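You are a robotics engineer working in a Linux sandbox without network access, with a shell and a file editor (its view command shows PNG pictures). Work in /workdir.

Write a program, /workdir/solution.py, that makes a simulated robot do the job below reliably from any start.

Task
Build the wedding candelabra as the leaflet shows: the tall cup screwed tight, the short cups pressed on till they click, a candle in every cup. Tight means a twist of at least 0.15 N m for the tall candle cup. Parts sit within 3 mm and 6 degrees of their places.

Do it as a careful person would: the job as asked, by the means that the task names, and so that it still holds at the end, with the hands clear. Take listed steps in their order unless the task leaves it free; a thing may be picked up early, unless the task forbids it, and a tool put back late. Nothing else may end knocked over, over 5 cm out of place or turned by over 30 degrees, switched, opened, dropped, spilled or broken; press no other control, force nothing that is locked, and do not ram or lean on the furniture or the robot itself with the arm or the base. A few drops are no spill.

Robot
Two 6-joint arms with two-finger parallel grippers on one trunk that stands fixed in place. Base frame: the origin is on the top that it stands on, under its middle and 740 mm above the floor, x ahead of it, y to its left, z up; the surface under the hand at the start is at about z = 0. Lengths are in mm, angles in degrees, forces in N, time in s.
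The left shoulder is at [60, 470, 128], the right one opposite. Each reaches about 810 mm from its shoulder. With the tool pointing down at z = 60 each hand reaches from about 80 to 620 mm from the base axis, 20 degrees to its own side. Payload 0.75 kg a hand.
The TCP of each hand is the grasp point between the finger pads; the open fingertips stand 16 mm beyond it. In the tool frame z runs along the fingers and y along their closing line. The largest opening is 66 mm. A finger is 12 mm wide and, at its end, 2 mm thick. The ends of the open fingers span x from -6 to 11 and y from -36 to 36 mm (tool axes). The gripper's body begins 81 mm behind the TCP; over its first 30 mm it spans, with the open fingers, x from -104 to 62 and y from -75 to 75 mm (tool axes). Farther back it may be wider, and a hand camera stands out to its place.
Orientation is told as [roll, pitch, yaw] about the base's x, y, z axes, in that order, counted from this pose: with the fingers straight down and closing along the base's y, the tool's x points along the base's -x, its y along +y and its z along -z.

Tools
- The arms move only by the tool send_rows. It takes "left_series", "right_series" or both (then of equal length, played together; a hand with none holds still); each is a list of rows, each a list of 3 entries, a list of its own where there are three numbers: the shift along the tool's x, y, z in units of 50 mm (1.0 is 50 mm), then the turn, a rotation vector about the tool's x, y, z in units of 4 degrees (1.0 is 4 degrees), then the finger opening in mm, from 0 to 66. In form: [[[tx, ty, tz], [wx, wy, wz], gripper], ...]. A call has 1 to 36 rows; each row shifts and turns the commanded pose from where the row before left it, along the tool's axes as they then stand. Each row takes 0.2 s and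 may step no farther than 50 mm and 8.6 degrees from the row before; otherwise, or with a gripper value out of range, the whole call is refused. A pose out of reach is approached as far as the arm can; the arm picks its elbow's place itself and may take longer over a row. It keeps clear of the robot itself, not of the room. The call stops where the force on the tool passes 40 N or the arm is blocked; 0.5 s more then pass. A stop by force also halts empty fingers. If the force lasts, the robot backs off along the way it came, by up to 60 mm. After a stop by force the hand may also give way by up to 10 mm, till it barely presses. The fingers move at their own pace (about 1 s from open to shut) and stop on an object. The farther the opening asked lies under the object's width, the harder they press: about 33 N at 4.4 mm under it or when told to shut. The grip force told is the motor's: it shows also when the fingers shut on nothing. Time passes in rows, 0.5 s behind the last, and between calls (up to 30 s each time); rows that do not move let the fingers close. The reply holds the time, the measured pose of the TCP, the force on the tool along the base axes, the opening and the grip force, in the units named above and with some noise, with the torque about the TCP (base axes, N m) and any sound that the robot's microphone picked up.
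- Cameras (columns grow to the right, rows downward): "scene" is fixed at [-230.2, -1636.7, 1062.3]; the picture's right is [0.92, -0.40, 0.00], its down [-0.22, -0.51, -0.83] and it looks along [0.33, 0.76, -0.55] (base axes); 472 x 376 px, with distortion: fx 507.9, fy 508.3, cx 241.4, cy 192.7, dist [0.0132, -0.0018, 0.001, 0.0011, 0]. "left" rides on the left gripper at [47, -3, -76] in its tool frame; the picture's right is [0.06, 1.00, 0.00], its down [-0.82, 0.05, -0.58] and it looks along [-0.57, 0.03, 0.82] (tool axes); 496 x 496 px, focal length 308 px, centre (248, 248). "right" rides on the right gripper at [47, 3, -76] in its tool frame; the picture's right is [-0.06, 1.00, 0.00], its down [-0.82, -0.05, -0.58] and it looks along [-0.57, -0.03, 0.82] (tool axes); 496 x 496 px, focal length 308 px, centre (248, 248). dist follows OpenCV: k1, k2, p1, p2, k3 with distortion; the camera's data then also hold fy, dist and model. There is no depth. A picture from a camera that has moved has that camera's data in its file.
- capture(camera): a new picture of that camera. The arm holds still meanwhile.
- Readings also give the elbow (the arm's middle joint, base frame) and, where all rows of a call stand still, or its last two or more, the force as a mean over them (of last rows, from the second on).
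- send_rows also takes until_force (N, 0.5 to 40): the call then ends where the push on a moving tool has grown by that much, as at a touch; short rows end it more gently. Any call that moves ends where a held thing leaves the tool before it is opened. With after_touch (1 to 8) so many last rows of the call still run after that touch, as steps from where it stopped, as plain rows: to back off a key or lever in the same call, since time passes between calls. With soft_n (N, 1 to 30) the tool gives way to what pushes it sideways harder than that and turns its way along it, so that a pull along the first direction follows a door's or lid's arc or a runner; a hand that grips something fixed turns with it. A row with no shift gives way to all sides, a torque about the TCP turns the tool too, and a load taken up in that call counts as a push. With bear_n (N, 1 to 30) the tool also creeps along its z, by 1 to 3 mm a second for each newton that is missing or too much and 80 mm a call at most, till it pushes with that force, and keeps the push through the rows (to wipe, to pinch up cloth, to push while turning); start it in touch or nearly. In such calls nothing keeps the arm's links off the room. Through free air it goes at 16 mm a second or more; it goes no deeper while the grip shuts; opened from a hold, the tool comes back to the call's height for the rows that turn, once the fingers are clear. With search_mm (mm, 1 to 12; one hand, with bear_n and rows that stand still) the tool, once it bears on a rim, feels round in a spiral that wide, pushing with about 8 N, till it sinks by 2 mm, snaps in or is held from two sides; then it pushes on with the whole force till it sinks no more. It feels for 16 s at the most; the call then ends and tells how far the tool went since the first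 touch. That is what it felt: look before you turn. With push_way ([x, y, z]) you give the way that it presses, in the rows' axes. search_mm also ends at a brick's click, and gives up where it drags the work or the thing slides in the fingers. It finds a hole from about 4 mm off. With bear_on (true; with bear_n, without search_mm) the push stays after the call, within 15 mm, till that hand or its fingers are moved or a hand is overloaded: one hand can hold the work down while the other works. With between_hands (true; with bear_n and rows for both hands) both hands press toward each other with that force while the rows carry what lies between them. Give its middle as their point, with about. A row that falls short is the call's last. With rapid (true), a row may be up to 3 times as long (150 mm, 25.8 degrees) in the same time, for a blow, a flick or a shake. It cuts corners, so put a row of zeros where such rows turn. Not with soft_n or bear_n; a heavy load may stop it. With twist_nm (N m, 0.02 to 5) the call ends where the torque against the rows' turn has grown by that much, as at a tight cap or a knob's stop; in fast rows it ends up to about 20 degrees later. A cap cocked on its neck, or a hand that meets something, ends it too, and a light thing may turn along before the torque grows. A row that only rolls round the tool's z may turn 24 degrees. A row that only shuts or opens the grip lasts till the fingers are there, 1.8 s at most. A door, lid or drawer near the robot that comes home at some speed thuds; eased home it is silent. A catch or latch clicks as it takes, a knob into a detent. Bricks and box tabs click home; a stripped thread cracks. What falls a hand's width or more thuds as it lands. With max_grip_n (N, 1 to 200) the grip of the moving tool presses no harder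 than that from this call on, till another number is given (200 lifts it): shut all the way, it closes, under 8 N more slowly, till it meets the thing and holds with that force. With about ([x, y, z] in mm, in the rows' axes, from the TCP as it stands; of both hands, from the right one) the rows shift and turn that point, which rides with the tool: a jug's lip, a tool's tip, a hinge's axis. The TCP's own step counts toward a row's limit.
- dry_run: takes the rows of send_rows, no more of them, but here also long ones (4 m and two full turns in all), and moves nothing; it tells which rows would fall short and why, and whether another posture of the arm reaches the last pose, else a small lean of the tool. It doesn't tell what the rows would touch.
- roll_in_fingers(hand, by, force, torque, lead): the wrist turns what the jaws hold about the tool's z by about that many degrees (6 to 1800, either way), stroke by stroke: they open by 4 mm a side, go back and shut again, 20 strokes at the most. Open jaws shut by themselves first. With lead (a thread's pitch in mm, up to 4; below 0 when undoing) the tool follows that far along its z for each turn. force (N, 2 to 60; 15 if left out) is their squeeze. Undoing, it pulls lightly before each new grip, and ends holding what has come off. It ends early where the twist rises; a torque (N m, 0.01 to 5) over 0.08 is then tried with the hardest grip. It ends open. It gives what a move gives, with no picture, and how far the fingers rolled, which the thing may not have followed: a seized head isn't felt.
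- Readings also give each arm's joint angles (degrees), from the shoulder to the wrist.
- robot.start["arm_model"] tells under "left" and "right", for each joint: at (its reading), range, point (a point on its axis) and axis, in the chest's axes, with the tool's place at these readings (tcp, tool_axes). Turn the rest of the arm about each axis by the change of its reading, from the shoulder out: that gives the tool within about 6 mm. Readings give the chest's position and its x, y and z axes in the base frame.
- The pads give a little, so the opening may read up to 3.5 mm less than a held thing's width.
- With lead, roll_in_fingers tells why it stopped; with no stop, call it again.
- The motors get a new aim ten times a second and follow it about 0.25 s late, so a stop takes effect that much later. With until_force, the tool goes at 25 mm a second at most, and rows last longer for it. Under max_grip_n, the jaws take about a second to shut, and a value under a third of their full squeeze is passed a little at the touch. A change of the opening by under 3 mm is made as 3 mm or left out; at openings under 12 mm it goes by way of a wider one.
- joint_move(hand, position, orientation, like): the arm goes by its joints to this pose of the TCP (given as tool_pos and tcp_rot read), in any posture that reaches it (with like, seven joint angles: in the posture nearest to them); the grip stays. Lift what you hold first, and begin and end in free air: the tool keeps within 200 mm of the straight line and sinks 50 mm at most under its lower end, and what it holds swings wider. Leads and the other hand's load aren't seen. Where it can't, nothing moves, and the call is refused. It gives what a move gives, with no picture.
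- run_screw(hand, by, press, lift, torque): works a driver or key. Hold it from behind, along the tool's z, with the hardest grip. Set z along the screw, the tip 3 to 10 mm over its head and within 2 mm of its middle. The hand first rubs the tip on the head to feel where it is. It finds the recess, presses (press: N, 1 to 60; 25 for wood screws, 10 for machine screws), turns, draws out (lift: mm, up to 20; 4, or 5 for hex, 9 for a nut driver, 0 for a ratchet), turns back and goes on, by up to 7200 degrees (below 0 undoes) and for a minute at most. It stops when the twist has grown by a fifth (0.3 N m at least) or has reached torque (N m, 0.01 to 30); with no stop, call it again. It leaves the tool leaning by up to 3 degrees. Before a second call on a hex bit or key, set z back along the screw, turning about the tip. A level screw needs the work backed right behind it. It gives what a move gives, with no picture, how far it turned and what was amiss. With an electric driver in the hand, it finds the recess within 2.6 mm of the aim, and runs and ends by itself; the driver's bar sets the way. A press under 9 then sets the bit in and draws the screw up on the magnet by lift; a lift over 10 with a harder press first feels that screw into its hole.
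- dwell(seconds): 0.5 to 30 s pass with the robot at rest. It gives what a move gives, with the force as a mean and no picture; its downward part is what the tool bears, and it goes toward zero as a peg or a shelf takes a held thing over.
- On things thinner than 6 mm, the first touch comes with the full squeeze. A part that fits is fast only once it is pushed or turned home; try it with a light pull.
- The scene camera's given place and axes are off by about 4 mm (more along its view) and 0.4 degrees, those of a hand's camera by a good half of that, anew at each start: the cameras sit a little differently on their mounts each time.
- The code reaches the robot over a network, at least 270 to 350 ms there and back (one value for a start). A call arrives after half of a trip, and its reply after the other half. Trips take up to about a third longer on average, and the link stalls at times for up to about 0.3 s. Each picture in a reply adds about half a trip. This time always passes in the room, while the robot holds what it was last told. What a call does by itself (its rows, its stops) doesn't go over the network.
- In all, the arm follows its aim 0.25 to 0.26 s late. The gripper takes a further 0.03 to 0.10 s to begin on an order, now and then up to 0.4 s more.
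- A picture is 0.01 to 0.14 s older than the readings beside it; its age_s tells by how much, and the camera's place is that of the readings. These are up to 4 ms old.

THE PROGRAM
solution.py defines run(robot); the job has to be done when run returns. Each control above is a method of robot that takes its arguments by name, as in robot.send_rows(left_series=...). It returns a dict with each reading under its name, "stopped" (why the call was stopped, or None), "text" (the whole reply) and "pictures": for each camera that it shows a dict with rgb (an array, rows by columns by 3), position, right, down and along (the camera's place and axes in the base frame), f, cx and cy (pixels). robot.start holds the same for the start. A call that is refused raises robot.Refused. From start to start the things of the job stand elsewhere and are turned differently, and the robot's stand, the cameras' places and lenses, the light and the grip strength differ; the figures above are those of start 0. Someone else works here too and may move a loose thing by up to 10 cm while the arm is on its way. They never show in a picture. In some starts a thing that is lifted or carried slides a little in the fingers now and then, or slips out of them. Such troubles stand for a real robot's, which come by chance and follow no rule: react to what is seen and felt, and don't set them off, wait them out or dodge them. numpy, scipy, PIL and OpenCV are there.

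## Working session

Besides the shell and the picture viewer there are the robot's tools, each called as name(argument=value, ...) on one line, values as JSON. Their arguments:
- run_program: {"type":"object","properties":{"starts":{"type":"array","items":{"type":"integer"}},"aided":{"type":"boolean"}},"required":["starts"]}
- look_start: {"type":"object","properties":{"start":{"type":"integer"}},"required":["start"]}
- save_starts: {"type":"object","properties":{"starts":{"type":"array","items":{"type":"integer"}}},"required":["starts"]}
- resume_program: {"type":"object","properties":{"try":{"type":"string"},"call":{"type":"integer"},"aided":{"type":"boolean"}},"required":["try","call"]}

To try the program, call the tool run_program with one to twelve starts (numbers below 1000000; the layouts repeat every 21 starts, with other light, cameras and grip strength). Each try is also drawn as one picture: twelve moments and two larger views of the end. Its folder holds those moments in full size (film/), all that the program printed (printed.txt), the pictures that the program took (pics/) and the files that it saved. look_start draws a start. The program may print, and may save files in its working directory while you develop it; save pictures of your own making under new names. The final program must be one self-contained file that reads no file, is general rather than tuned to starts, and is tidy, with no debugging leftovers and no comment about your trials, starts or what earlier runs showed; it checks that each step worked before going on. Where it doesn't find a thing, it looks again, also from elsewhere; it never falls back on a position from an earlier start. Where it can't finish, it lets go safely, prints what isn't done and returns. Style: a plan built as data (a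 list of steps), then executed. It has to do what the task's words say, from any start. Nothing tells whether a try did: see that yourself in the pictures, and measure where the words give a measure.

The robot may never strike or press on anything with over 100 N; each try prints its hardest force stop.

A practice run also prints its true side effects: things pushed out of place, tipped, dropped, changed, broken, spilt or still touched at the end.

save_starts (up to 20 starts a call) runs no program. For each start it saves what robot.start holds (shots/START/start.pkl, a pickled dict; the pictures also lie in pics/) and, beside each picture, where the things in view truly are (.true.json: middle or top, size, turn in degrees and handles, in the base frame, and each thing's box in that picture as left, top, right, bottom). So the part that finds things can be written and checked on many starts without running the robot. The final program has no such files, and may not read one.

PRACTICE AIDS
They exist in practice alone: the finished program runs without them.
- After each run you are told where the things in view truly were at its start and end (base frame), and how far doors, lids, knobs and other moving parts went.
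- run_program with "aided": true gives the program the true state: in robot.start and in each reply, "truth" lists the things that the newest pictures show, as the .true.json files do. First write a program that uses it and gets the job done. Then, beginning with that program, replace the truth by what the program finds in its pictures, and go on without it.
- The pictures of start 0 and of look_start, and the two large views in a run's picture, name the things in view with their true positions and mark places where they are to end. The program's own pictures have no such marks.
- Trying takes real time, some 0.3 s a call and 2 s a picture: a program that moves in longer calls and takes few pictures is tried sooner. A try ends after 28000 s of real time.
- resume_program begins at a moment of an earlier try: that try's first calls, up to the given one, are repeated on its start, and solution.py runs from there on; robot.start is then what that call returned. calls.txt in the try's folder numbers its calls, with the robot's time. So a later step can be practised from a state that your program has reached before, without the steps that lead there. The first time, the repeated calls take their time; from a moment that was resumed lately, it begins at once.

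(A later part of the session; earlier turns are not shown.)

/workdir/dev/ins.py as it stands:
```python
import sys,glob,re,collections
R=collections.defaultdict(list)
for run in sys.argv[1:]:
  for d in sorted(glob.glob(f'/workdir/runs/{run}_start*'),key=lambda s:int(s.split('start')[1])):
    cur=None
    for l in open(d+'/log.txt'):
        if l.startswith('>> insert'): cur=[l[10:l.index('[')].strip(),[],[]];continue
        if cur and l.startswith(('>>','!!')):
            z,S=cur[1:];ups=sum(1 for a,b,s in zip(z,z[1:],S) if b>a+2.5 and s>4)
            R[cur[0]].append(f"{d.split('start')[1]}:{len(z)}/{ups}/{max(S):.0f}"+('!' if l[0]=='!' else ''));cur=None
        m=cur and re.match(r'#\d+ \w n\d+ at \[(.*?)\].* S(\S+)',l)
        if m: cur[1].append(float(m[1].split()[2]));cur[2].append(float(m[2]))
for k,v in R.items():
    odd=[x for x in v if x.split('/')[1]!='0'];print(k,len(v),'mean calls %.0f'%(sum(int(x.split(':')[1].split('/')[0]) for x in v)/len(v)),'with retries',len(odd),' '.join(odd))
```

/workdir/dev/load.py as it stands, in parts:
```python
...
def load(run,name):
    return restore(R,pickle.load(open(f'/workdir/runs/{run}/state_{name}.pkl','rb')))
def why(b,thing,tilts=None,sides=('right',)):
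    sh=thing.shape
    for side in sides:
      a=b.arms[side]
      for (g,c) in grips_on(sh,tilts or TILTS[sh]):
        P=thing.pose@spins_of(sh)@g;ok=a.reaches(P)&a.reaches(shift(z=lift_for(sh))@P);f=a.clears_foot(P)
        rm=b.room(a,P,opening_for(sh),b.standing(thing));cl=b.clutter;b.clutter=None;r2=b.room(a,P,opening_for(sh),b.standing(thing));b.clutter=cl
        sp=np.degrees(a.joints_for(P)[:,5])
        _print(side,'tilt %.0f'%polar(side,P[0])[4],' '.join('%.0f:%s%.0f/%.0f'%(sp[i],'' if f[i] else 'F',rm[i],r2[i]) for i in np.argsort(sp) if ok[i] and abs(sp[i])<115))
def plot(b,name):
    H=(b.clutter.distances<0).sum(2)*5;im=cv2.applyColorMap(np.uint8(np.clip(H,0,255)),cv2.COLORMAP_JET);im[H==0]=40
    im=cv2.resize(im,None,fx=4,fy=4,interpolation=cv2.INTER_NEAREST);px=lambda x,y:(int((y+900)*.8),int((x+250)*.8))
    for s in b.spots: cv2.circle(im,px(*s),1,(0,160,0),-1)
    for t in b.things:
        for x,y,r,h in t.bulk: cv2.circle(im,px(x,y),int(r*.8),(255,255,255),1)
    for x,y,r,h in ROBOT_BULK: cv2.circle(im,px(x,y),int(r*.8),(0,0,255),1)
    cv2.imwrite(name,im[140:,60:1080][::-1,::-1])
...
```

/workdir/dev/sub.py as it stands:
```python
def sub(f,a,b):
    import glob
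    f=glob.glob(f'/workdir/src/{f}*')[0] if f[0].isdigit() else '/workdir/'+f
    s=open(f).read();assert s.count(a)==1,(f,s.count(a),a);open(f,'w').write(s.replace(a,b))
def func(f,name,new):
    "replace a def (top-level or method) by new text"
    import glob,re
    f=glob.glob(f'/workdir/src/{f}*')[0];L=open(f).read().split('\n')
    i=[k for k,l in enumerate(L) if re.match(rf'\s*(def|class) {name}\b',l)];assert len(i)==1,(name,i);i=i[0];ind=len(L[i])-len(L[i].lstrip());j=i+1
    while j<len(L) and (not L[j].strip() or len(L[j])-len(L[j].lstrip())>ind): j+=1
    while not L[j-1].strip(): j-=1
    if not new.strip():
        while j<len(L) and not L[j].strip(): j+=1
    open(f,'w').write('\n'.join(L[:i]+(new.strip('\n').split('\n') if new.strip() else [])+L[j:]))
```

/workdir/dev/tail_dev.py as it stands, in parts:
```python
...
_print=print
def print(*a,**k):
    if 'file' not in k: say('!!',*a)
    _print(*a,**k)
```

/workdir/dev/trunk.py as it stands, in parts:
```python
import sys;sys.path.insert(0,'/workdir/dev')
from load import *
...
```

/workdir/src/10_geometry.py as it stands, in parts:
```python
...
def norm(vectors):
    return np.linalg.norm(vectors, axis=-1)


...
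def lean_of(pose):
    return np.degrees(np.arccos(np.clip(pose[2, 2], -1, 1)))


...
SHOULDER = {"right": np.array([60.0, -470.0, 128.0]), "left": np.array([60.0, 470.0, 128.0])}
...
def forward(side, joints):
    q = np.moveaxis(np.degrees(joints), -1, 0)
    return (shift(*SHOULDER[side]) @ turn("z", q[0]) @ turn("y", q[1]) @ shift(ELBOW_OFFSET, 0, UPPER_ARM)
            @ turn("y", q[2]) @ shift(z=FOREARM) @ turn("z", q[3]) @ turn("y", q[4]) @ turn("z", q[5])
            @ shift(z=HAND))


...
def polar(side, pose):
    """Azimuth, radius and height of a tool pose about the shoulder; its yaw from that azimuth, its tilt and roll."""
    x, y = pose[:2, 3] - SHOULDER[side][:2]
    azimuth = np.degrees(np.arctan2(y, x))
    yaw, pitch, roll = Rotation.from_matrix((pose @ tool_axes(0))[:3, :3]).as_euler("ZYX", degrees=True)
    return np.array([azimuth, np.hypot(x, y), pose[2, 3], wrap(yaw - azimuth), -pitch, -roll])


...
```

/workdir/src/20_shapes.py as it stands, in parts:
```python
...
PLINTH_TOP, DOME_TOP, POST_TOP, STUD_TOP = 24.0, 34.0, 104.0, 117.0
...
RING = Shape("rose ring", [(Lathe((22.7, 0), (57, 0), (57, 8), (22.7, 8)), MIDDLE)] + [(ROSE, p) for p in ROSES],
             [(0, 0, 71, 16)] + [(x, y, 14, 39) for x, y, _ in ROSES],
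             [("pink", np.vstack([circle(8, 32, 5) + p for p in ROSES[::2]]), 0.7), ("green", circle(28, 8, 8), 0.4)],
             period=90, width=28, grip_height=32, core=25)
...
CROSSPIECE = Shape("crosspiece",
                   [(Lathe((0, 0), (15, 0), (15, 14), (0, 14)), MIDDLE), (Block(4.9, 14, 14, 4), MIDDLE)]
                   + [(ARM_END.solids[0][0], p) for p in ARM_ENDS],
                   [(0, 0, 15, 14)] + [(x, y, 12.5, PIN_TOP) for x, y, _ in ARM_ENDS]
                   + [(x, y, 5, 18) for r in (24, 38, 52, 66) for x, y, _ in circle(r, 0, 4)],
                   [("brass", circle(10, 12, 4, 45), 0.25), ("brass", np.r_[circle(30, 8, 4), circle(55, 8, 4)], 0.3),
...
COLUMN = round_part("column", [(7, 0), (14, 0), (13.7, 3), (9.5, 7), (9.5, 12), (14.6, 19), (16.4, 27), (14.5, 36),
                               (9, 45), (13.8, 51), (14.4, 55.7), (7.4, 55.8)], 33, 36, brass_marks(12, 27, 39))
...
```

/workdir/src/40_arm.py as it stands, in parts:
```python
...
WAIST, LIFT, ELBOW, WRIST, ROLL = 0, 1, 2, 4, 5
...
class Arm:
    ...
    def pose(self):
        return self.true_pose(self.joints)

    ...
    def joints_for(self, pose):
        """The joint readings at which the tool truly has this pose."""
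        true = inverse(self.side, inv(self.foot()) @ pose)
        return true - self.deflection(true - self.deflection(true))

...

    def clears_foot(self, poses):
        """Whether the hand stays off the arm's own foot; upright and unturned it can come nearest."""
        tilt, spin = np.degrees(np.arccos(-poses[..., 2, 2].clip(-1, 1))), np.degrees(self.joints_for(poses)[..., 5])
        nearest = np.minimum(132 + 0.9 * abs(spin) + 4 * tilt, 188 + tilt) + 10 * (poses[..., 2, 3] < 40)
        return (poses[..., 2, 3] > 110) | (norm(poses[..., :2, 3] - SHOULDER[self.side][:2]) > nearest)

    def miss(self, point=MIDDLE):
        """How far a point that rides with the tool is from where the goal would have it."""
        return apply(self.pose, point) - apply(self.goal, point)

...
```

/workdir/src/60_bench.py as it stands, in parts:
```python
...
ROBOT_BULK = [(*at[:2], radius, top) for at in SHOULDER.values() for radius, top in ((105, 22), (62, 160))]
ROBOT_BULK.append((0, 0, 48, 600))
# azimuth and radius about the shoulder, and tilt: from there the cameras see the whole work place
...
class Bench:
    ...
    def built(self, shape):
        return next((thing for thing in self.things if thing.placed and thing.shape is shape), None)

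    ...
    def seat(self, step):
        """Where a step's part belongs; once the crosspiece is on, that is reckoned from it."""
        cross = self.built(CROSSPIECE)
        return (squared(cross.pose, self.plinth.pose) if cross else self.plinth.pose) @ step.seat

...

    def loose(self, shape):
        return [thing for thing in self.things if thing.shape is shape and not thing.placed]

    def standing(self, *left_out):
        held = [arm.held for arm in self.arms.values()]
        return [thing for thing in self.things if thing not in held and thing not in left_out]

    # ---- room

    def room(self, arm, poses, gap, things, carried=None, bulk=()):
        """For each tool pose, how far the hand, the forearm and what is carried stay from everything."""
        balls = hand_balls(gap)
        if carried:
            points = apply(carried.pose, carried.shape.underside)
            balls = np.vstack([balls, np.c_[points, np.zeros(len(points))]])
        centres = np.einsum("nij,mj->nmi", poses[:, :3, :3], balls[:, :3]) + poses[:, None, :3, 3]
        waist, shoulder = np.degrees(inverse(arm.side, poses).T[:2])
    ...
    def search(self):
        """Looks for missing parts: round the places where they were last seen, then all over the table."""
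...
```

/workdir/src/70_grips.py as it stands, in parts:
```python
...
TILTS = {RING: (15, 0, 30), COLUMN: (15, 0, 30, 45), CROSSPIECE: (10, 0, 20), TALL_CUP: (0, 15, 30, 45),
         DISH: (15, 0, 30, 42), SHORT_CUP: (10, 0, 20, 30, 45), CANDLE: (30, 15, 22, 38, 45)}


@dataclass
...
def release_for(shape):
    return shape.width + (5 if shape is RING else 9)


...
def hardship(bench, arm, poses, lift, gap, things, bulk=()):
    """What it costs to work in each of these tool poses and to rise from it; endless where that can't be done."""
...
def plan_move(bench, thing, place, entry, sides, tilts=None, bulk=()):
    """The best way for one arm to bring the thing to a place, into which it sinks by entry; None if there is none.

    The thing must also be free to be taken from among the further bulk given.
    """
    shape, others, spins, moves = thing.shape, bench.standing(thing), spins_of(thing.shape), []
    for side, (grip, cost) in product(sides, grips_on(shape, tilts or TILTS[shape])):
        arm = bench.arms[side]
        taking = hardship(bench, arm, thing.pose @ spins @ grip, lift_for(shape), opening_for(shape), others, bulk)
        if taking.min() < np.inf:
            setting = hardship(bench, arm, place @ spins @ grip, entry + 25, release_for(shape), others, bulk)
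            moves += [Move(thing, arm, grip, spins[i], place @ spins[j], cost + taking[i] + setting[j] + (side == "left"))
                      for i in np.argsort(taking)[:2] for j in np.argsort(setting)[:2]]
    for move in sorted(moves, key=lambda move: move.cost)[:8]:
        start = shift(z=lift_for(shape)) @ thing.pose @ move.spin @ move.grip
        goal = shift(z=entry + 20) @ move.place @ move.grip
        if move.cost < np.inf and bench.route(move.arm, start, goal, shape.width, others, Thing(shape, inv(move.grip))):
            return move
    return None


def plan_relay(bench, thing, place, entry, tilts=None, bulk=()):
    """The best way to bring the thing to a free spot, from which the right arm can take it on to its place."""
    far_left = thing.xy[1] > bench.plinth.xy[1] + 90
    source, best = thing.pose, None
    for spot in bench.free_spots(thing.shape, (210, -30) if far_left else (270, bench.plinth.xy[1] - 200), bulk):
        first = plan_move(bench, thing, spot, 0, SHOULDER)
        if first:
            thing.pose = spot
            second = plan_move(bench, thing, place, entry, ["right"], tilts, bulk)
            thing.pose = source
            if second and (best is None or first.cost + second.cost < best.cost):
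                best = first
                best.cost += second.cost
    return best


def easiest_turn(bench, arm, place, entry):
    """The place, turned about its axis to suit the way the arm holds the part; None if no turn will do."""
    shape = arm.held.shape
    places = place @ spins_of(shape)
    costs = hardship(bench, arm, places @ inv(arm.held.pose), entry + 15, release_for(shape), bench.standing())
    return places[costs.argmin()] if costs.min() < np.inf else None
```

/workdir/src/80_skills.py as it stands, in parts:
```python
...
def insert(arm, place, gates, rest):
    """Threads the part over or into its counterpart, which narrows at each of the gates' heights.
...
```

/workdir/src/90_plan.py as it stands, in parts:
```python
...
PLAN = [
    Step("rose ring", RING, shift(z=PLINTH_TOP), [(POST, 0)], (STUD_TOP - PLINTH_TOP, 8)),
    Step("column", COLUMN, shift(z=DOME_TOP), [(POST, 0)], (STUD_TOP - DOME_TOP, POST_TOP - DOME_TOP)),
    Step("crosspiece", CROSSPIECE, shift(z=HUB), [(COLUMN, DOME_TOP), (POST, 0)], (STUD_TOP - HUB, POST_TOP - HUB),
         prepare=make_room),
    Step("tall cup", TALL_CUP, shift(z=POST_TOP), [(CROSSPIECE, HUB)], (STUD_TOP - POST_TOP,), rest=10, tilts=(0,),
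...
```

run_program(starts=[17], aided=true)

```text
start 17: the program ran to its end; ended at 60 s after 161 calls; force stops 0; side effects: none; picture: runs/028_start17/film.png
truly, at the start (base frame, mm): marble plinth middle [378.0, -120.0, 58.0], turned -87.0 degrees; rose ring middle [445.0, -312.0, 19.0], turned -91.0 degrees; candelabra column middle [191.0, -476.0, 28.0], turned 98.0 degrees; candelabra crosspiece middle [235.0, -310.0, 18.0], turned -71.0 degrees; drip dish middle [239.0, 64.0, 7.0], turned -91.0 degrees; drip dish middle [56.0, 152.0, 7.0], turned 116.0 degrees; drip dish middle [317.0, 4.0, 7.0], turned 156.0 degrees; drip dish middle [336.0, 104.0, 7.0], turned 102.0 degrees; dinner candle middle [432.0, -5.0, 63.0], turned -86.0 degrees; dinner candle middle [428.0, 45.0, 63.0], turned -86.0 degrees; dinner candle middle [424.0, 95.0, 63.0], turned -86.0 degrees; dinner candle middle [420.0, 145.0, 63.0], turned -86.0 degrees; dinner candle middle [417.0, 195.0, 63.0], turned -86.0 degrees; tall candle cup middle [325.0, -518.0, 30.0], turned -113.0 degrees; short candle cup middle [131.0, 4.0, 20.0], turned 78.0 degrees; short candle cup middle [254.0, -82.0, 20.0], turned 127.0 degrees
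truly, at the end (base frame, mm): marble plinth middle [378.0, -120.0, 58.0], turned -87.0 degrees; rose ring middle [445.0, -312.0, 19.0], turned -91.0 degrees; candelabra column middle [191.0, -476.0, 28.0], turned 98.0 degrees; candelabra crosspiece middle [235.0, -310.0, 18.0], turned -71.0 degrees; drip dish middle [239.0, 64.0, 7.0], turned -91.0 degrees; drip dish middle [56.0, 152.0, 7.0], turned 116.0 degrees; drip dish middle [317.0, 4.0, 7.0], turned 156.0 degrees; drip dish middle [336.0, 104.0, 7.0], turned 102.0 degrees; dinner candle middle [432.0, -5.0, 63.0], turned -86.0 degrees; dinner candle middle [428.0, 45.0, 63.0], turned -86.0 degrees; dinner candle middle [424.0, 95.0, 63.0], turned -86.0 degrees; dinner candle middle [420.0, 145.0, 63.0], turned -86.0 degrees; dinner candle middle [417.0, 195.0, 63.0], turned -86.0 degrees; tall candle cup middle [325.0, -518.0, 30.0], turned -113.0 degrees; short candle cup middle [131.0, 4.0, 20.0], turned 78.0 degrees; short candle cup middle [254.0, -82.0, 20.0], turned 127.0 degrees
```

```bash
cd /workdir; python3 - <<'E'
import pickle,re,collections
o=pickle.load(open('/workdir/runs/028_start17/dry.pkl','rb'))
T=collections.defaultdict(list)
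for tag,t in o:
    m=re.search(r'fall short: row ([\d, ]+)',t)
    r0=230 if tag[0]=='foot' else 200
    why=re.search(r'\(row \d+: ([^;]*)',t)
    s='ok' if not m else '%d%s'%(r0-5*(int(m.group(1).split(',')[0])-2),'' if why and 'body' in why.group(1) else '*')
    T[tag[:-1]].append('%s:%s'%(tag[-1],s if not t.startswith('REF') else 'REF'))
for k,v in T.items(): print(k,*v)
print({re.search(r'\(row \d+: ([^;]*)',t).group(1) for _,t in o if re.search(r'\(row \d+: ([^;]*)',t)})
E
```

```text
('foot', 16, 0, 0) 0:135 20:155 45:170 90:170 -45:170
('foot', 16, 0, -8) 0:130 20:145 45:165 90:170 -45:165
('foot', 16, 0, -15) 0:125 20:140 45:160 90:185 -45:160
('foot', 16, 0, -25) 0:115 20:130 45:155 90:185 -45:155
('foot', 16, 70, 0) 0:150 20:145 45:160 90:175 -45:170
('foot', 16, 70, -8) 0:130 20:140 45:160 90:175 -45:165
('foot', 16, 70, -15) 0:120 20:135 45:155 90:180 -45:160
('foot', 16, 70, -25) 0:115 20:125 45:145 90:175 -45:155
('foot', 36, 0, 0) 0:135 20:150 45:170 90:170 -45:170
('foot', 36, 0, -8) 0:130 20:145 45:165 90:170 -45:165
('foot', 36, 0, -15) 0:120 20:135 45:160 90:170 -45:160
('foot', 36, 0, -25) 0:125 20:135 45:150 90:170 -45:155
('foot', 36, 70, 0) 0:135 20:145 45:160 90:170 -45:170
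('foot', 36, 70, -8) 0:125 20:140 45:160 90:170 -45:165
('foot', 36, 70, -15) 0:120 20:135 45:155 90:165 -45:160
('foot', 36, 70, -25) 0:120 20:130 45:145 90:165 -45:150
('post', 18, -80, 180) 0:130 15:95 30:ok 42:ok
('post', 18, -80, 150) 0:80 15:75 30:70 42:65
('post', 18, -80, 120) 0:110 15:100 30:95 42:90
('post', 18, -80, 90) 0:105 15:105 30:105 42:105
('post', 18, -80, 60) 0:110 15:115 30:125 42:130
('post', 18, -45, 180) 0:125 15:85 30:ok 42:ok
('post', 18, -45, 150) 0:80 15:75 30:70 42:65
('post', 18, -45, 120) 0:110 15:100 30:95 42:205*
('post', 18, -45, 90) 0:105 15:105 30:105 42:105
('post', 18, -45, 60) 0:110 15:115 30:125 42:130
('post', 18, 0, 180) 0:205* 15:205* 30:ok 42:ok
('post', 18, 0, 150) 0:80 15:75 30:65 42:65
('post', 18, 0, 120) 0:110 15:100 30:95 42:90
('post', 18, 0, 90) 0:105 15:105 30:105 42:105
('post', 18, 0, 60) 0:105 15:115 30:125 42:130
('post', 18, 20, 180) 0:205* 15:205* 30:205* 42:205*
('post', 18, 20, 150) 0:85 15:75 30:70 42:65
('post', 18, 20, 120) 0:105 15:100 30:95 42:90
('post', 18, 20, 90) 0:105 15:105 30:105 42:105
('post', 18, 20, 60) 0:105 15:115 30:125 42:130
{'joint 5 at its end (1 is at the shoulder)', 'joint 6 at its end (1 is at the shoulder)', "the arm would meet the robot's body", "the arm can't take that pose from this posture", 'joint 5, 6 at its end (1 is at the shoulder)'}
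```

```bash
cd /workdir; cat > /tmp/e.py <<'E'
import sys;sys.path.insert(0,'/workdir/dev')
from sub import *
func('40','clears_foot','''
    def clears_foot(self, poses):
        """Whether the hand stays off the arm's own foot; unturned and leaning away it can come nearest."""
        joints = self.joints_for(poses)
        poses = forward(self.side, joints)
        tilt, spin = -np.degrees(np.arcsin(poses[..., 2, 0])), np.degrees(joints[..., ROLL])
        nearest = np.minimum(np.interp(tilt, (-25, -15, 0, 14), (118, 122, 142, 192)) + 0.9 * abs(spin), 188 + abs(tilt))
        return (poses[..., 2, 3] > 110) | (norm(poses[..., :2, 3] - SHOULDER[self.side][:2]) > nearest)
''')
sub('60','ROBOT_BULK.append((0, 0, 48, 600))','ROBOT_BULK += [(0, 0, 52, 62), (0, 0, 38, 105), (0, 0, 32, 600)]')
sub('70','first = plan_move(bench, thing, spot, 0, SHOULDER)','first = plan_move(bench, thing, spot, 0, SHOULDER, TILTS[thing.shape] + BACKWARD)')
sub('70','CANDLE: (30, 15, 22, 38, 45)}\n','CANDLE: (30, 15, 22, 38, 45)}\nBACKWARD = (-15, -25)       # further tilts, to fetch a part from beside an arm\'s foot\n')
E
python3 /tmp/e.py; ls runs/023_start14/state* runs/023_start17/state*  runs/023_start18/state*| tr '\n' ' '; grep -n "^!!\|^STEP\|fit.*drip dish.*at \[ *7" runs/023_start14/log.txt | tail -22 | cut -c1-170; grep -h "stopped short\|out of reach" runs/0[12]*/log.txt | cut -c1-300 | sort | uniq -c | sort -rn | head -5
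```

```text
runs/023_start14/state_0.pkl runs/023_start14/state_1.pkl runs/023_start14/state_2.pkl runs/023_start14/state_3.pkl runs/023_start14/state_4.pkl runs/023_start14/state_5.pkl runs/023_start14/state_6.pkl runs/023_start14/state_survey.pkl runs/023_start17/state_0.pkl runs/023_start17/state_survey.pkl runs/023_start18/state_0.pkl runs/023_start18/state_1.pkl runs/023_start18/state_survey.pkl 3:STEP 0 rose ring clock 175.6
106:STEP 1 column clock 310.3
208:STEP 2 crosspiece clock 416.7
422:STEP 3 tall cup clock 664.5
449:!! tall cup: the right arm stopped short: stopped in row 9 (right hand): the held thing left the tool; the commanded pose is now the measured one
600:STEP 4 far drip dish clock 977.3
615:!! far drip dish: the drip dish is not where it was
633:   fit80 drip dish q0.87 d [-2.2 -1.7 -0.0  0.0  0.0 -0.0] at [74.5  7.7 -0.0] lean 0.0 yaw -0.0
725:STEP 5 left drip dish clock 1115.5
800:STEP 6 right drip dish clock 1198.6
875:STEP 7 near drip dish clock 1288.3
914:!! near drip dish: no hand can bring a drip dish to its place
927:!! near drip dish: no hand can bring a drip dish to its place
940:!! near drip dish: no hand can bring a drip dish to its place
953:!! near drip dish: no hand can bring a drip dish to its place
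966:!! near drip dish: no hand can bring a drip dish to its place
979:!! near drip dish: no hand can bring a drip dish to its place
992:!! near drip dish: no hand can bring a drip dish to its place
993:!! Giving up: the near drip dish cannot be put in its place. Not done: near drip dish, far short cup, left short cup, right short cup, near short cup, far candle, lef
      4 !! left drip dish: the right arm stopped short: out of reach
      2      right hand out of reach, approached as far as the arm can: row 1 (row 1: the arm would meet the robot's body; short by 5.0 mm and 0.0 degrees) right joints allow a turn about the tool's z of: [50.0, -50.0]
      2      right hand out of reach, approached as far as the arm can: row 1 (row 1: the arm would meet the robot's body; short by 4.0 mm and 0.0 degrees) right joints allow a turn about the tool's z of: [50.0, -50.0]
      1 !! tall cup: the right arm stopped short: stopped in row 9 (right hand): the held thing left the tool; the commanded pose is now the measured one
      1 !! tall cup: the right arm stopped short: out of reach
```

```bash
cd /workdir; cat > dev/case.py <<'E'
import sys;sys.path.insert(0,'/workdir/dev')
from load import *
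from load import _print
import load as L
def desc(m): return m and f"{m.thing.shape.name} {m.arm.side} {m.thing.pose[:2,3]} {polar(m.arm.side,m.thing.pose@m.spin@m.grip)} -> {m.place[:2,3]} {polar(m.arm.side,m.place@m.grip)} cost {m.cost:.1f}"
for run,st,i in (('023_start14','6',7),('023_start17','0',1),('023_start18','1',2)):
    b=load(run,st);step=PLAN[i];_print(run,step.name)
    if '18' in run: b.built(COLUMN).pose[2,3]=DOME_TOP
    for t in b.loose(step.shape):
        t0=time.time()
        _print(' direct',desc(plan_move(b,t,b.seat(step),step.entry,SHOULDER,step.tilts)))
        _print(' relay',desc(plan_relay(b,t,b.seat(step),step.entry,step.tilts)),'%.1f s'%(time.time()-t0))
E
python3 dev/case.py; python3 dev/ins.py 022 023 | head -70
```

```text
023_start14 near drip dish
 direct drip dish left [74.5  7.7] [-88.5 463.3  20.3 -71.5  42.0   0.0] -> [ 288.5 -127.9] [-69.0 642.4 131.3  26.3  42.0   0.0] cost 8.5
 relay drip dish right [74.5  7.7] [ 87.9 479.6  16.5 -57.9 -25.0  -0.0] -> [ 124.0 -104.0] [ 80.1 374.7  16.5  -0.1 -25.0   0.0] cost 8.1 3.6 s
023_start17 column
 direct None
 relay column right [ 194.0 -473.9] [ -1.6 137.4  35.1   1.6 -15.0   0.0] -> [ 412.0 -416.0] [  8.7 359.5  35.1   1.3 -15.0  -0.0] cost 7.2 1.4 s
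023_start18 crosspiece
 direct None
 relay None 0.8 s
rose ring 20 mean calls 48 with retries 2 14:61/2/12 18:56/1/7
column 19 mean calls 53 with retries 9 4:78/6/10 5:67/3/15 7:44/1/14 12:75/5/15 14:58/3/12 15:59/3/10 16:95/7/11 18:79/9/14! 18:71/3/13
crosspiece 17 mean calls 30 with retries 5 2:38/4/13 5:37/1/7 4:46/4/12 15:41/3/12 16:44/3/12
tall cup 16 mean calls 18 with retries 1 5:58/3/8
drip dish 63 mean calls 23 with retries 0 
short cup 60 mean calls 16 with retries 2 11:30/1/11 12:65/2/12
candle 68 mean calls 22 with retries 2 12:126/9/7! 12:110/9/9!
```

```bash
cd /workdir; cat > /tmp/c.py <<'E'
import sys;sys.path.insert(0,'/workdir/dev')
from load import *
from load import _print
b=load('023_start18','1');step=PLAN[2];t=b.loose(CROSSPIECE)[0]
_print(b.built(COLUMN).pose[:3,3],lean_of(b.built(COLUMN).pose),b.plinth.pose[:3,3],b.built(RING).pose[:3,3],t.pose[:3,3])
b.built(COLUMN).pose[2,3]=DOME_TOP
why(b,t)
src=t.pose;t.pose=b.seat(step);why(b,t);t.pose=src
plot(b,'/workdir/view/t.png')
E
python3 /tmp/c.py; sed -n '/^STEP 1/,/^STEP 2/p' runs/023_start18/log.txt | grep -v "^#" | cut -c1-200
```

```text
[ 326.7 -145.5   37.3] 8.79013768592829e-06 [ 327.9 -141.9    0.0] [ 326.8 -140.1   25.7] [ 107.0 -252.5   -0.0]
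right tilt 10 -61:15/15 61:15/15
right tilt 0 -44:16/16 44:16/16
right tilt 20 -85:15/15 84:15/15
right tilt 10 -84:2/2 16:3/3 110:2/2
right tilt -0 -76:2/2 14:3/3 103:2/2
right tilt 20 -93:2/2 20:3/3
STEP 1 column clock 308.8
>> take column right [ 445.2 -492.2   -0.0] [ -3.3 389.2  36.9   3.3  15.0  -0.0] -> [ 50.9 426.9  70.9  11.4  15.0  -0.0] cost 4.5
   fit10 column q0.61 d [-1.2  0.1  0.0  0.0  0.0 -0.0] at [ 443.9 -492.1   -0.0] lean 0.0 yaw -0.0
>> sight_seat 
   fit11 column q0.64 d [ 0.7  0.1 -0.2 -0.0 -0.3  0.0] at [ 442.8 -493.8   39.2] lean 0.2 yaw -0.3
   fit12 column q0.67 d [ 0.7  0.1 -0.2 -0.1 -0.3  0.0] at [ 442.8 -493.7   39.2] lean 0.2 yaw -0.3
   fit13 column q0.68 d [ 0.1 -0.0 -0.1 -0.0  0.1  0.0] at [ 349.9 -154.2  141.1] lean 0.0 yaw 62.4
   fit14 column q0.66 d [ 0.1 -0.0 -0.1  0.0  0.1 -0.0] at [ 349.9 -154.2  141.1] lean 0.0 yaw 62.4
   fit15 column q0.71 d [ 0.0  0.1  0.0 -0.2  0.1  0.1] at [ 304.4 -131.4  137.6] lean 0.8 yaw 62.2
   fit16 column q0.73 d [ 0.0  0.1  0.0 -0.3  0.1  0.1] at [ 304.3 -131.3  137.6] lean 0.8 yaw 62.3
   fit17 column q0.65 d [-0.1 -0.1  0.1  0.1 -0.1 -0.0] at [ 328.1 -141.5  142.5] lean 0.2 yaw 62.2
   fit18 column q0.70 d [-0.0 -0.2  0.0  0.3  0.0 -0.1] at [ 328.2 -141.8  142.5] lean 0.2 yaw 62.2
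   fit19 post q0.81 d [ 0.4  0.6 -0.3  0.0  0.0 -0.0] at [ 328.4 -141.4   -0.3] lean 0.0 yaw -7.8
>> insert column [ 328.4 -141.4   33.7] held [13.4  0.2 33.3 -0.2 14.7  0.3]
!! column: the column sticks 64 mm above its place
>> back_off 
>> sight_seat 
   fit20 column q0.40 d [ 0.6  0.2 -0.3 -0.0  0.4  0.0] at [ 328.8 -145.5  192.4] lean 1.2 yaw 62.0
   fit21 column q0.67 d [-0.5 -0.0  0.6 -0.0 10.4 -0.0] at [ 326.7 -149.9  193.2] lean 11.2 yaw 62.0
   fit22 column q0.71 d [ 0.3 -0.0 -0.2  0.1  0.1 -0.1] at [ 270.5 -158.7  137.0] lean 0.6 yaw 62.0
   fit23 column q0.70 d [ 0.2 -0.0 -0.2  0.1  0.1 -0.0] at [ 270.5 -158.6  137.0] lean 0.6 yaw 61.9
   fit24 column q0.67 d [-0.2  0.1  0.2 -0.0 -0.0  0.1] at [ 350.3 -200.6  140.1] lean 0.1 yaw 62.1
   fit25 column q0.68 d [-0.2  0.1  0.2 -0.1 -0.1  0.0] at [ 350.3 -200.6  140.1] lean 0.1 yaw 62.2
   fit26 column q0.69 d [ 0.0  0.0 -0.0 -0.0 -0.1  0.0] at [ 329.4 -141.9  140.5] lean 0.5 yaw 62.3
   fit27 column q0.70 d [-0.0 -0.0 -0.0  0.0 -0.1 -0.0] at [ 329.4 -141.8  140.5] lean 0.6 yaw 62.3
   fit28 post q0.72 d [-1.4 -3.6  0.1  0.0  0.0 -0.0] at [ 326.0 -145.3    0.1] lean 0.0 yaw -7.8
>> insert column [ 326.0 -145.3   34.1] held [18.8  0.2 30.8 -0.1 25.0  0.3]
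>> let_go column at [ 326.0 -145.3   34.1] off [1.5 1.9 0.4]
>> confirm 
   fit29 column q0.66 d [ 0.1 -0.8  3.3  0.0 -0.0 -0.0] at [ 326.7 -145.5   37.3] lean 0.0 yaw 62.2
== state 1 at call 375
STEP 2 crosspiece clock 519.8
```

View /workdir/view/t.png

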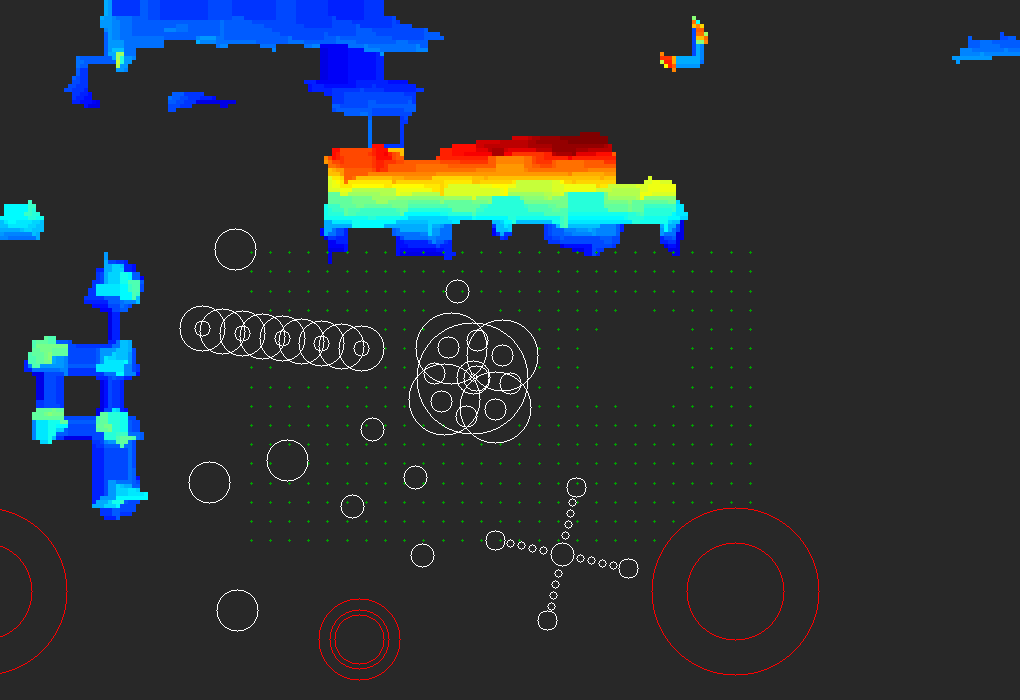

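```bash
cd /workdir; cat > /tmp/e.py <<'E'
import sys;sys.path.insert(0,'/workdir/dev')
from sub import *
sub('60','''    # ---- room
''','''    def beside(self, place, *left_out):
        """The standing things, except the round ones stacked right under a place."""
        return [thing for thing in self.standing(*left_out)
                if thing.shape.period or not thing.placed or norm(thing.xy - place[:2, 3]) > 12]

    # ---- room
''')
sub('70','''            setting = hardship(bench, arm, place @ spins @ grip, entry + 25, release_for(shape), others, bulk)
''','''            setting = hardship(bench, arm, place @ spins @ grip, entry + 25, release_for(shape),
                               bench.beside(place, thing), bulk)
''')
sub('70','release_for(shape), bench.standing())','release_for(shape), bench.beside(place))')
E
python3 /tmp/e.py; python3 dev/case.py | tail -3; sed -n '/^>> insert column/,/^!!/p' runs/023_start18/log.txt | head -82 | cut -c1-120
```

```text
023_start18 crosspiece
 direct crosspiece right [ 107.0 -252.5] [ 77.2 225.0  16.0 -44.1  -0.0  -0.0] -> [ 327.9 -141.9] [ 50.7 427.0 106.0 -13.4  -0.0  -0.0] cost 0.7
 relay crosspiece right [ 107.0 -252.5] [ 77.2 225.0  16.0 -44.1  -0.0  -0.0] -> [ 268.0 -368.0] [ 26.4 235.0  16.0  18.6  -0.0  -0.0] cost 0.9 1.7 s
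>> insert column [ 328.4 -141.4   33.7] held [13.4  0.2 33.3 -0.2 14.7  0.3]
#212 r n1 at [ 328.9 -142.0  137.9] miss [-0.1 -0.8  1.0] F [1.1 0.0 1.8] S1.3 gap 32.1   
#213 r n1 at [ 328.2 -142.7  132.1] miss [-1.1 -0.7 -0.8] F [ 0.5 -0.5  1.3] S0.9 gap 32.1   
#214 r n1 at [ 328.4 -142.2  128.9] miss [-0.6 -0.5  0.1] F [0.8 0.0 1.6] S1.2 gap 32.1   
#215 r n1 at [ 327.6 -141.1  125.2] miss [-0.3  0.8  0.4] F [ 0.6 -0.5  1.1] S0.6 gap 32.1   
#216 r n1 at [ 328.3 -140.1  120.7] miss [ 0.9  0.9 -0.0] F [ 1.0 -0.6  1.6] S1.2 gap 32.1   
#217 r n1 at [ 328.8 -143.1  120.2] miss [-1.0 -1.4 -0.5] F [-3.1  0.8 -3.3] S-2.8 gap 32.1   
#218 r n1 at [ 328.9 -140.9  120.9] miss [ 0.7 -0.1  0.2] F [-0.5 -0.6 -0.3] S-0.7 gap 32.1   
#219 r n1 at [ 328.7 -141.2  120.8] miss [ 0.4 -0.1  0.1] F [-1.8  0.1 -0.9] S-0.5 gap 32.1   
#220 r n1 at [ 328.6 -141.5  117.6] miss [ 0.1 -0.2 -3.1] F [-5.3 -0.0 -1.9] S-1.4 gap 32.1   
#221 r n1 at [ 328.8 -141.2  117.5] miss [ 0.4 -0.2 -3.2] F [-2.6 -0.2  0.7] S0.6 gap 32.1   
#222 r n1 at [ 328.9 -140.9  115.4] miss [ 0.7 -0.1 -5.3] F [-2.9 -0.6 -1.5] S-1.3 gap 32.1   
#223 r n1 at [ 329.0 -141.0  114.0] miss [ 0.7 -0.2 -6.7] F [-2.1  0.1 -0.4] S-0.6 gap 32.1   
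#224 r n1 at [ 329.1 -140.9  112.5] miss [ 0.9 -0.2 -8.2] F [-1.4 -1.2 -0.3] S-0.4 gap 32.1   
#225 r n1 at [ 328.6 -140.9  107.3] miss [ 0.5  0.2 -3.2] F [ 5.6 -0.4 -0.1] S-0.6 gap 32.1   
#226 r n1 at [ 327.8 -141.5  107.5] miss [-0.5  0.4 -3.0] F [-3.3 -0.1 -2.8] S-2.4 gap 32.1   
#227 r n1 at [ 328.0 -141.3  104.5] miss [-0.2  0.4 -6.1] F [-5.5 -0.1 -2.8] S-2.3 gap 32.1   
#228 r n1 at [ 328.2 -141.0  103.2] miss [ 0.2  0.4 -7.3] F [-4.4 -0.1  1.8] S1.5 gap 32.1   
#229 r n1 at [ 328.2 -140.9  103.2] miss [ 0.3  0.4 -7.3] F [-6.5  0.0  1.8] S2.1 gap 32.1   
#230 r n1 at [ 328.2 -140.9  103.0] miss [ 0.3  0.5 -7.5] F [-4.1  0.8  4.6] S4.2 gap 32.1   
#231 r n1 at [ 327.9 -140.9  100.9] miss [ 0.0  0.7 -9.6] F [-5.7 -0.1  3.0] S3.2 gap 32.1   
#232 r n1 at [ 327.4 -141.0   97.4] miss [ -0.3   1.0 -13.1] F [-3.2  0.5  2.1] S1.7 gap 32.1   
#233 r n1 at [ 327.3 -141.6   89.5] miss [-0.8  0.7 -3.9] F [1.9 0.9 0.6] S0.1 gap 32.1   
#234 r n1 at [ 327.4 -141.7   87.8] miss [-0.9  0.6 -1.6] F [-1.9  1.0  2.9] S2.4 gap 32.1   
#235 r n1 at [ 327.1 -142.0   86.0] miss [-1.3  0.5  0.6] F [-2.3  0.6  7.4] S6.8 gap 32.1   
#236 r n1 at [ 327.1 -141.8   85.2] miss [-1.1  0.7  3.8] F [-6.2  0.5  8.0] S7.2 gap 32.1   
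#237 r n1 at [ 327.5 -142.3   88.8] miss [-1.2  0.0 -2.5] F [-3.5  1.6 -5.2] S-5.1 gap 32.1   
#238 r n1 at [ 328.1 -140.9   89.1] miss [ 0.2  0.5 -2.1] F [-3.5  1.4  3.1] S2.4 gap 31.8   
#239 r n1 at [ 328.6 -140.1   88.4] miss [1.1 0.7 3.3] F [-4.7  0.1 14.5] S13.9 gap 31.8   
#240 r n1 at [ 328.5 -140.6   93.8] miss [ 0.6  0.4 -0.6] F [-3.2  0.3 -4.4] S-4.3 gap 31.8   
#241 r n1 at [ 328.7 -140.4   94.8] miss [0.9 0.4 0.4] F [-6.9  1.5 -2.3] S-2.1 gap 31.8   
#242 r n1 at [ 329.4 -141.2   95.0] miss [ 0.8 -0.6  0.6] F [-5.8  1.8 -3.4] S-3.2 gap 31.8   
#243 r n1 at [ 329.4 -141.2   95.1] miss [ 0.8 -0.6  0.7] F [-6.1  1.8 -3.3] S-3.2 gap 31.8   
#244 r n1 at [ 329.6 -139.1   92.7] miss [1.4 1.9 1.6] F [-3.0  1.4  6.2] S5.7 gap 31.5   
#245 r n1 at [ 330.3 -138.2   92.0] miss [2.5 2.0 4.9] F [-1.8  1.4  8.3] S7.8 gap 31.2   
#246 r n1 at [ 329.6 -138.0   96.7] miss [ 3.4  1.3 -1.3] F [-0.4 -0.5 -3.3] S-2.9 gap 30.9   
#247 r n1 at [ 329.6 -138.1   97.3] miss [ 3.3  1.3 -0.7] F [ 0.3 -0.2 -4.4] S-3.8 gap 30.9   
#248 r n1 at [ 329.6 -138.1   97.6] miss [ 3.3  1.2 -0.4] F [-0.4 -0.1 -2.6] S-2.0 gap 30.9   
#249 r n1 at [ 329.5 -138.5   98.9] miss [2.9 1.0 0.9] F [ 0.6  0.2 -4.7] S-3.9 gap 30.9   
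#250 r n1 at [ 329.8 -138.8   95.0] miss [ 1.5 -0.6  0.1] F [ 8.9 -0.2  1.0] S0.8 gap 30.9   
#251 r n1 at [ 330.1 -138.8   93.0] miss [ 1.7 -0.7  2.1] F [ 4.2 -0.3  2.1] S2.0 gap 30.9   
#252 r n1 at [ 330.1 -138.9   91.3] miss [ 1.7 -0.9  4.4] F [0.7 0.7 9.7] S9.2 gap 30.9   
#253 r n1 at [ 328.8 -141.0   94.6] miss [ 0.6 -0.1 -2.7] F [ 2.9  1.1 -3.9] S-3.4 gap 30.9   
#254 r n1 at [ 328.3 -141.7   95.2] miss [-0.3 -0.1 -2.1] F [ 1.5 -1.4 -2.8] S-2.5 gap 30.9   
#255 r n1 at [ 328.1 -141.6   95.4] miss [-0.4  0.1 -1.9] F [ 2.5 -1.5 -2.6] S-2.0 gap 30.9   
#256 r n1 at [ 327.9 -141.6   95.5] miss [-0.5  0.3 -1.8] F [ 2.6 -0.7 -2.5] S-1.8 gap 30.9   
#257 r n1 at [ 327.6 -141.4   91.5] miss [ 0.6 -0.8  0.0] F [ 7.6 -1.4  1.4] S1.3 gap 30.9   
#258 r n1 at [ 327.7 -141.6   90.2] miss [ 0.6 -1.0  2.7] F [ 1.7 -0.1  9.0] S8.7 gap 30.9   
#259 r n1 at [ 328.3 -142.0   95.7] miss [-0.5 -0.3 -0.5] F [-2.1  1.1 -4.0] S-3.7 gap 30.9   
#260 r n1 at [ 328.2 -142.3   96.6] miss [-0.8 -0.4  0.4] F [ 2.3  1.6 -0.4] S-0.1 gap 30.9   
#261 r n1 at [ 327.9 -142.4   96.5] miss [-1.1 -0.3  0.3] F [ 2.1  1.9 -2.4] S-1.9 gap 30.9   
#262 r n1 at [ 327.9 -142.4   96.6] miss [-1.1 -0.3  0.4] F [ 0.6  1.9 -2.1] S-1.6 gap 30.9   
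#263 r n1 at [ 327.7 -142.3   93.3] miss [0.2 1.1 0.7] F [ 7.1  1.6 -0.1] S-0.3 gap 30.9   
#264 r n1 at [ 327.7 -142.4   90.2] miss [0.2 1.0 1.6] F [2.4 1.8 7.3] S7.1 gap 30.9   
#265 r n1 at [ 327.6 -142.1   89.0] miss [0.3 1.3 4.4] F [-1.3  0.2 11.9] S11.4 gap 30.9   
#266 r n1 at [ 327.8 -142.5   95.1] miss [-1.2 -0.3  0.1] F [-1.4 -0.2 -4.1] S-4.0 gap 30.9   
#267 r n1 at [ 328.4 -141.1   96.2] miss [0.2 0.2 1.1] F [-5.7  0.9  3.4] S2.5 gap 30.9   
#268 r n1 at [ 329.7 -140.0   96.4] miss [ 2.0 -0.1  1.4] F [-3.6 -0.4  4.3] S3.3 gap 30.9   
#269 r n1 at [ 329.8 -139.9   96.3] miss [ 2.1 -0.1  1.3] F [-4.3  0.8  1.7] S0.9 gap 30.9   
#270 r n1 at [ 330.1 -138.6   94.2] miss [0.4 0.7 1.9] F [-11.0  -0.5   3.9] S2.9 gap 30.9   
#271 r n1 at [ 330.3 -138.2   92.0] miss [0.9 0.8 3.6] F [-3.4  0.4  9.9] S9.1 gap 30.9   
#272 r n1 at [ 328.8 -139.3   96.5] miss [ 1.8  1.1 -1.4] F [ 1.8 -0.4 -4.0] S-3.9 gap 30.9   
#273 r n1 at [ 328.5 -139.4   97.7] miss [ 1.6  1.2 -0.3] F [ 3.3 -2.0 -0.9] S-1.1 gap 30.9   
#274 r n1 at [ 328.3 -139.3   98.2] miss [1.6 1.4 0.2] F [ 0.8 -1.8 -4.4] S-3.7 gap 30.9   
#275 r n1 at [ 327.9 -138.9   98.3] miss [1.6 2.0 0.3] F [ 1.1 -1.2 -2.7] S-2.1 gap 30.9   
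#276 r n1 at [ 328.7 -139.4   94.8] miss [ 1.5 -1.8  0.6] F [ 8.1 -0.2  1.1] S1.0 gap 30.9   
#277 r n1 at [ 328.9 -139.7   92.4] miss [ 1.4 -2.1  2.1] F [ 3.1 -2.2  5.6] S5.4 gap 30.9   
#278 r n1 at [ 328.6 -139.9   91.5] miss [ 1.1 -2.0  5.2] F [-2.7 -1.6 12.2] S11.4 gap 30.9   
#279 r n1 at [ 329.5 -140.1   97.5] miss [1.8 0.0 0.1] F [-0.9 -0.4 -3.0] S-2.7 gap 30.9   
#280 r n1 at [ 328.5 -141.7   98.3] miss [-0.1 -0.3  0.8] F [ 3.1  0.6 -3.2] S-2.3 gap 30.9   
#281 r n1 at [ 328.1 -142.1   98.3] miss [-0.7 -0.3  0.8] F [ 4.2  0.2 -2.4] S-1.6 gap 30.9   
#282 r n1 at [ 327.8 -142.4   98.2] miss [-1.1 -0.2  0.7] F [ 3.8  0.3 -3.3] S-2.5 gap 30.9   
#283 r n1 at [ 327.6 -142.4   94.1] miss [ 1.5 -0.3 -0.1] F [10.2  0.3  1.4] S1.4 gap 30.9   
#284 r n1 at [ 327.4 -142.4   91.2] miss [ 1.4 -0.1  1.0] F [ 5.0 -0.3  6.1] S6.3 gap 30.9   
#285 r n1 at [ 327.3 -142.3   90.6] miss [ 1.4 -0.0  4.4] F [ 1.8 -0.1 13.4] S12.9 gap 30.9   
#286 r n1 at [ 327.2 -142.0   98.6] miss [-1.3  0.5  2.0] F [-1.8  0.8 -2.9] S-2.6 gap 30.9   
#287 r n1 at [ 328.4 -142.5   99.5] miss [-0.9 -0.8  2.9] F [2.0 1.5 1.0] S0.5 gap 30.9   
#288 r n1 at [ 328.4 -142.5   99.4] miss [-0.9 -0.8  2.9] F [-1.3  2.2 -1.3] S-1.2 gap 30.9   
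#289 r n1 at [ 328.5 -142.6   99.6] miss [-0.8 -0.9  3.0] F [-0.7  2.2 -0.6] S-0.5 gap 30.9   
#290 r n1 at [ 328.0 -142.6   98.0] miss [-1.0  2.2  2.4] F [-2.4  2.7  9.7] S8.9 gap 30.9   
!! column: the column sticks 64 mm above its place
>> insert column [ 326.0 -145.3   34.1] held [18.8  0.2 30.8 -0.1 25.0  0.3]
```

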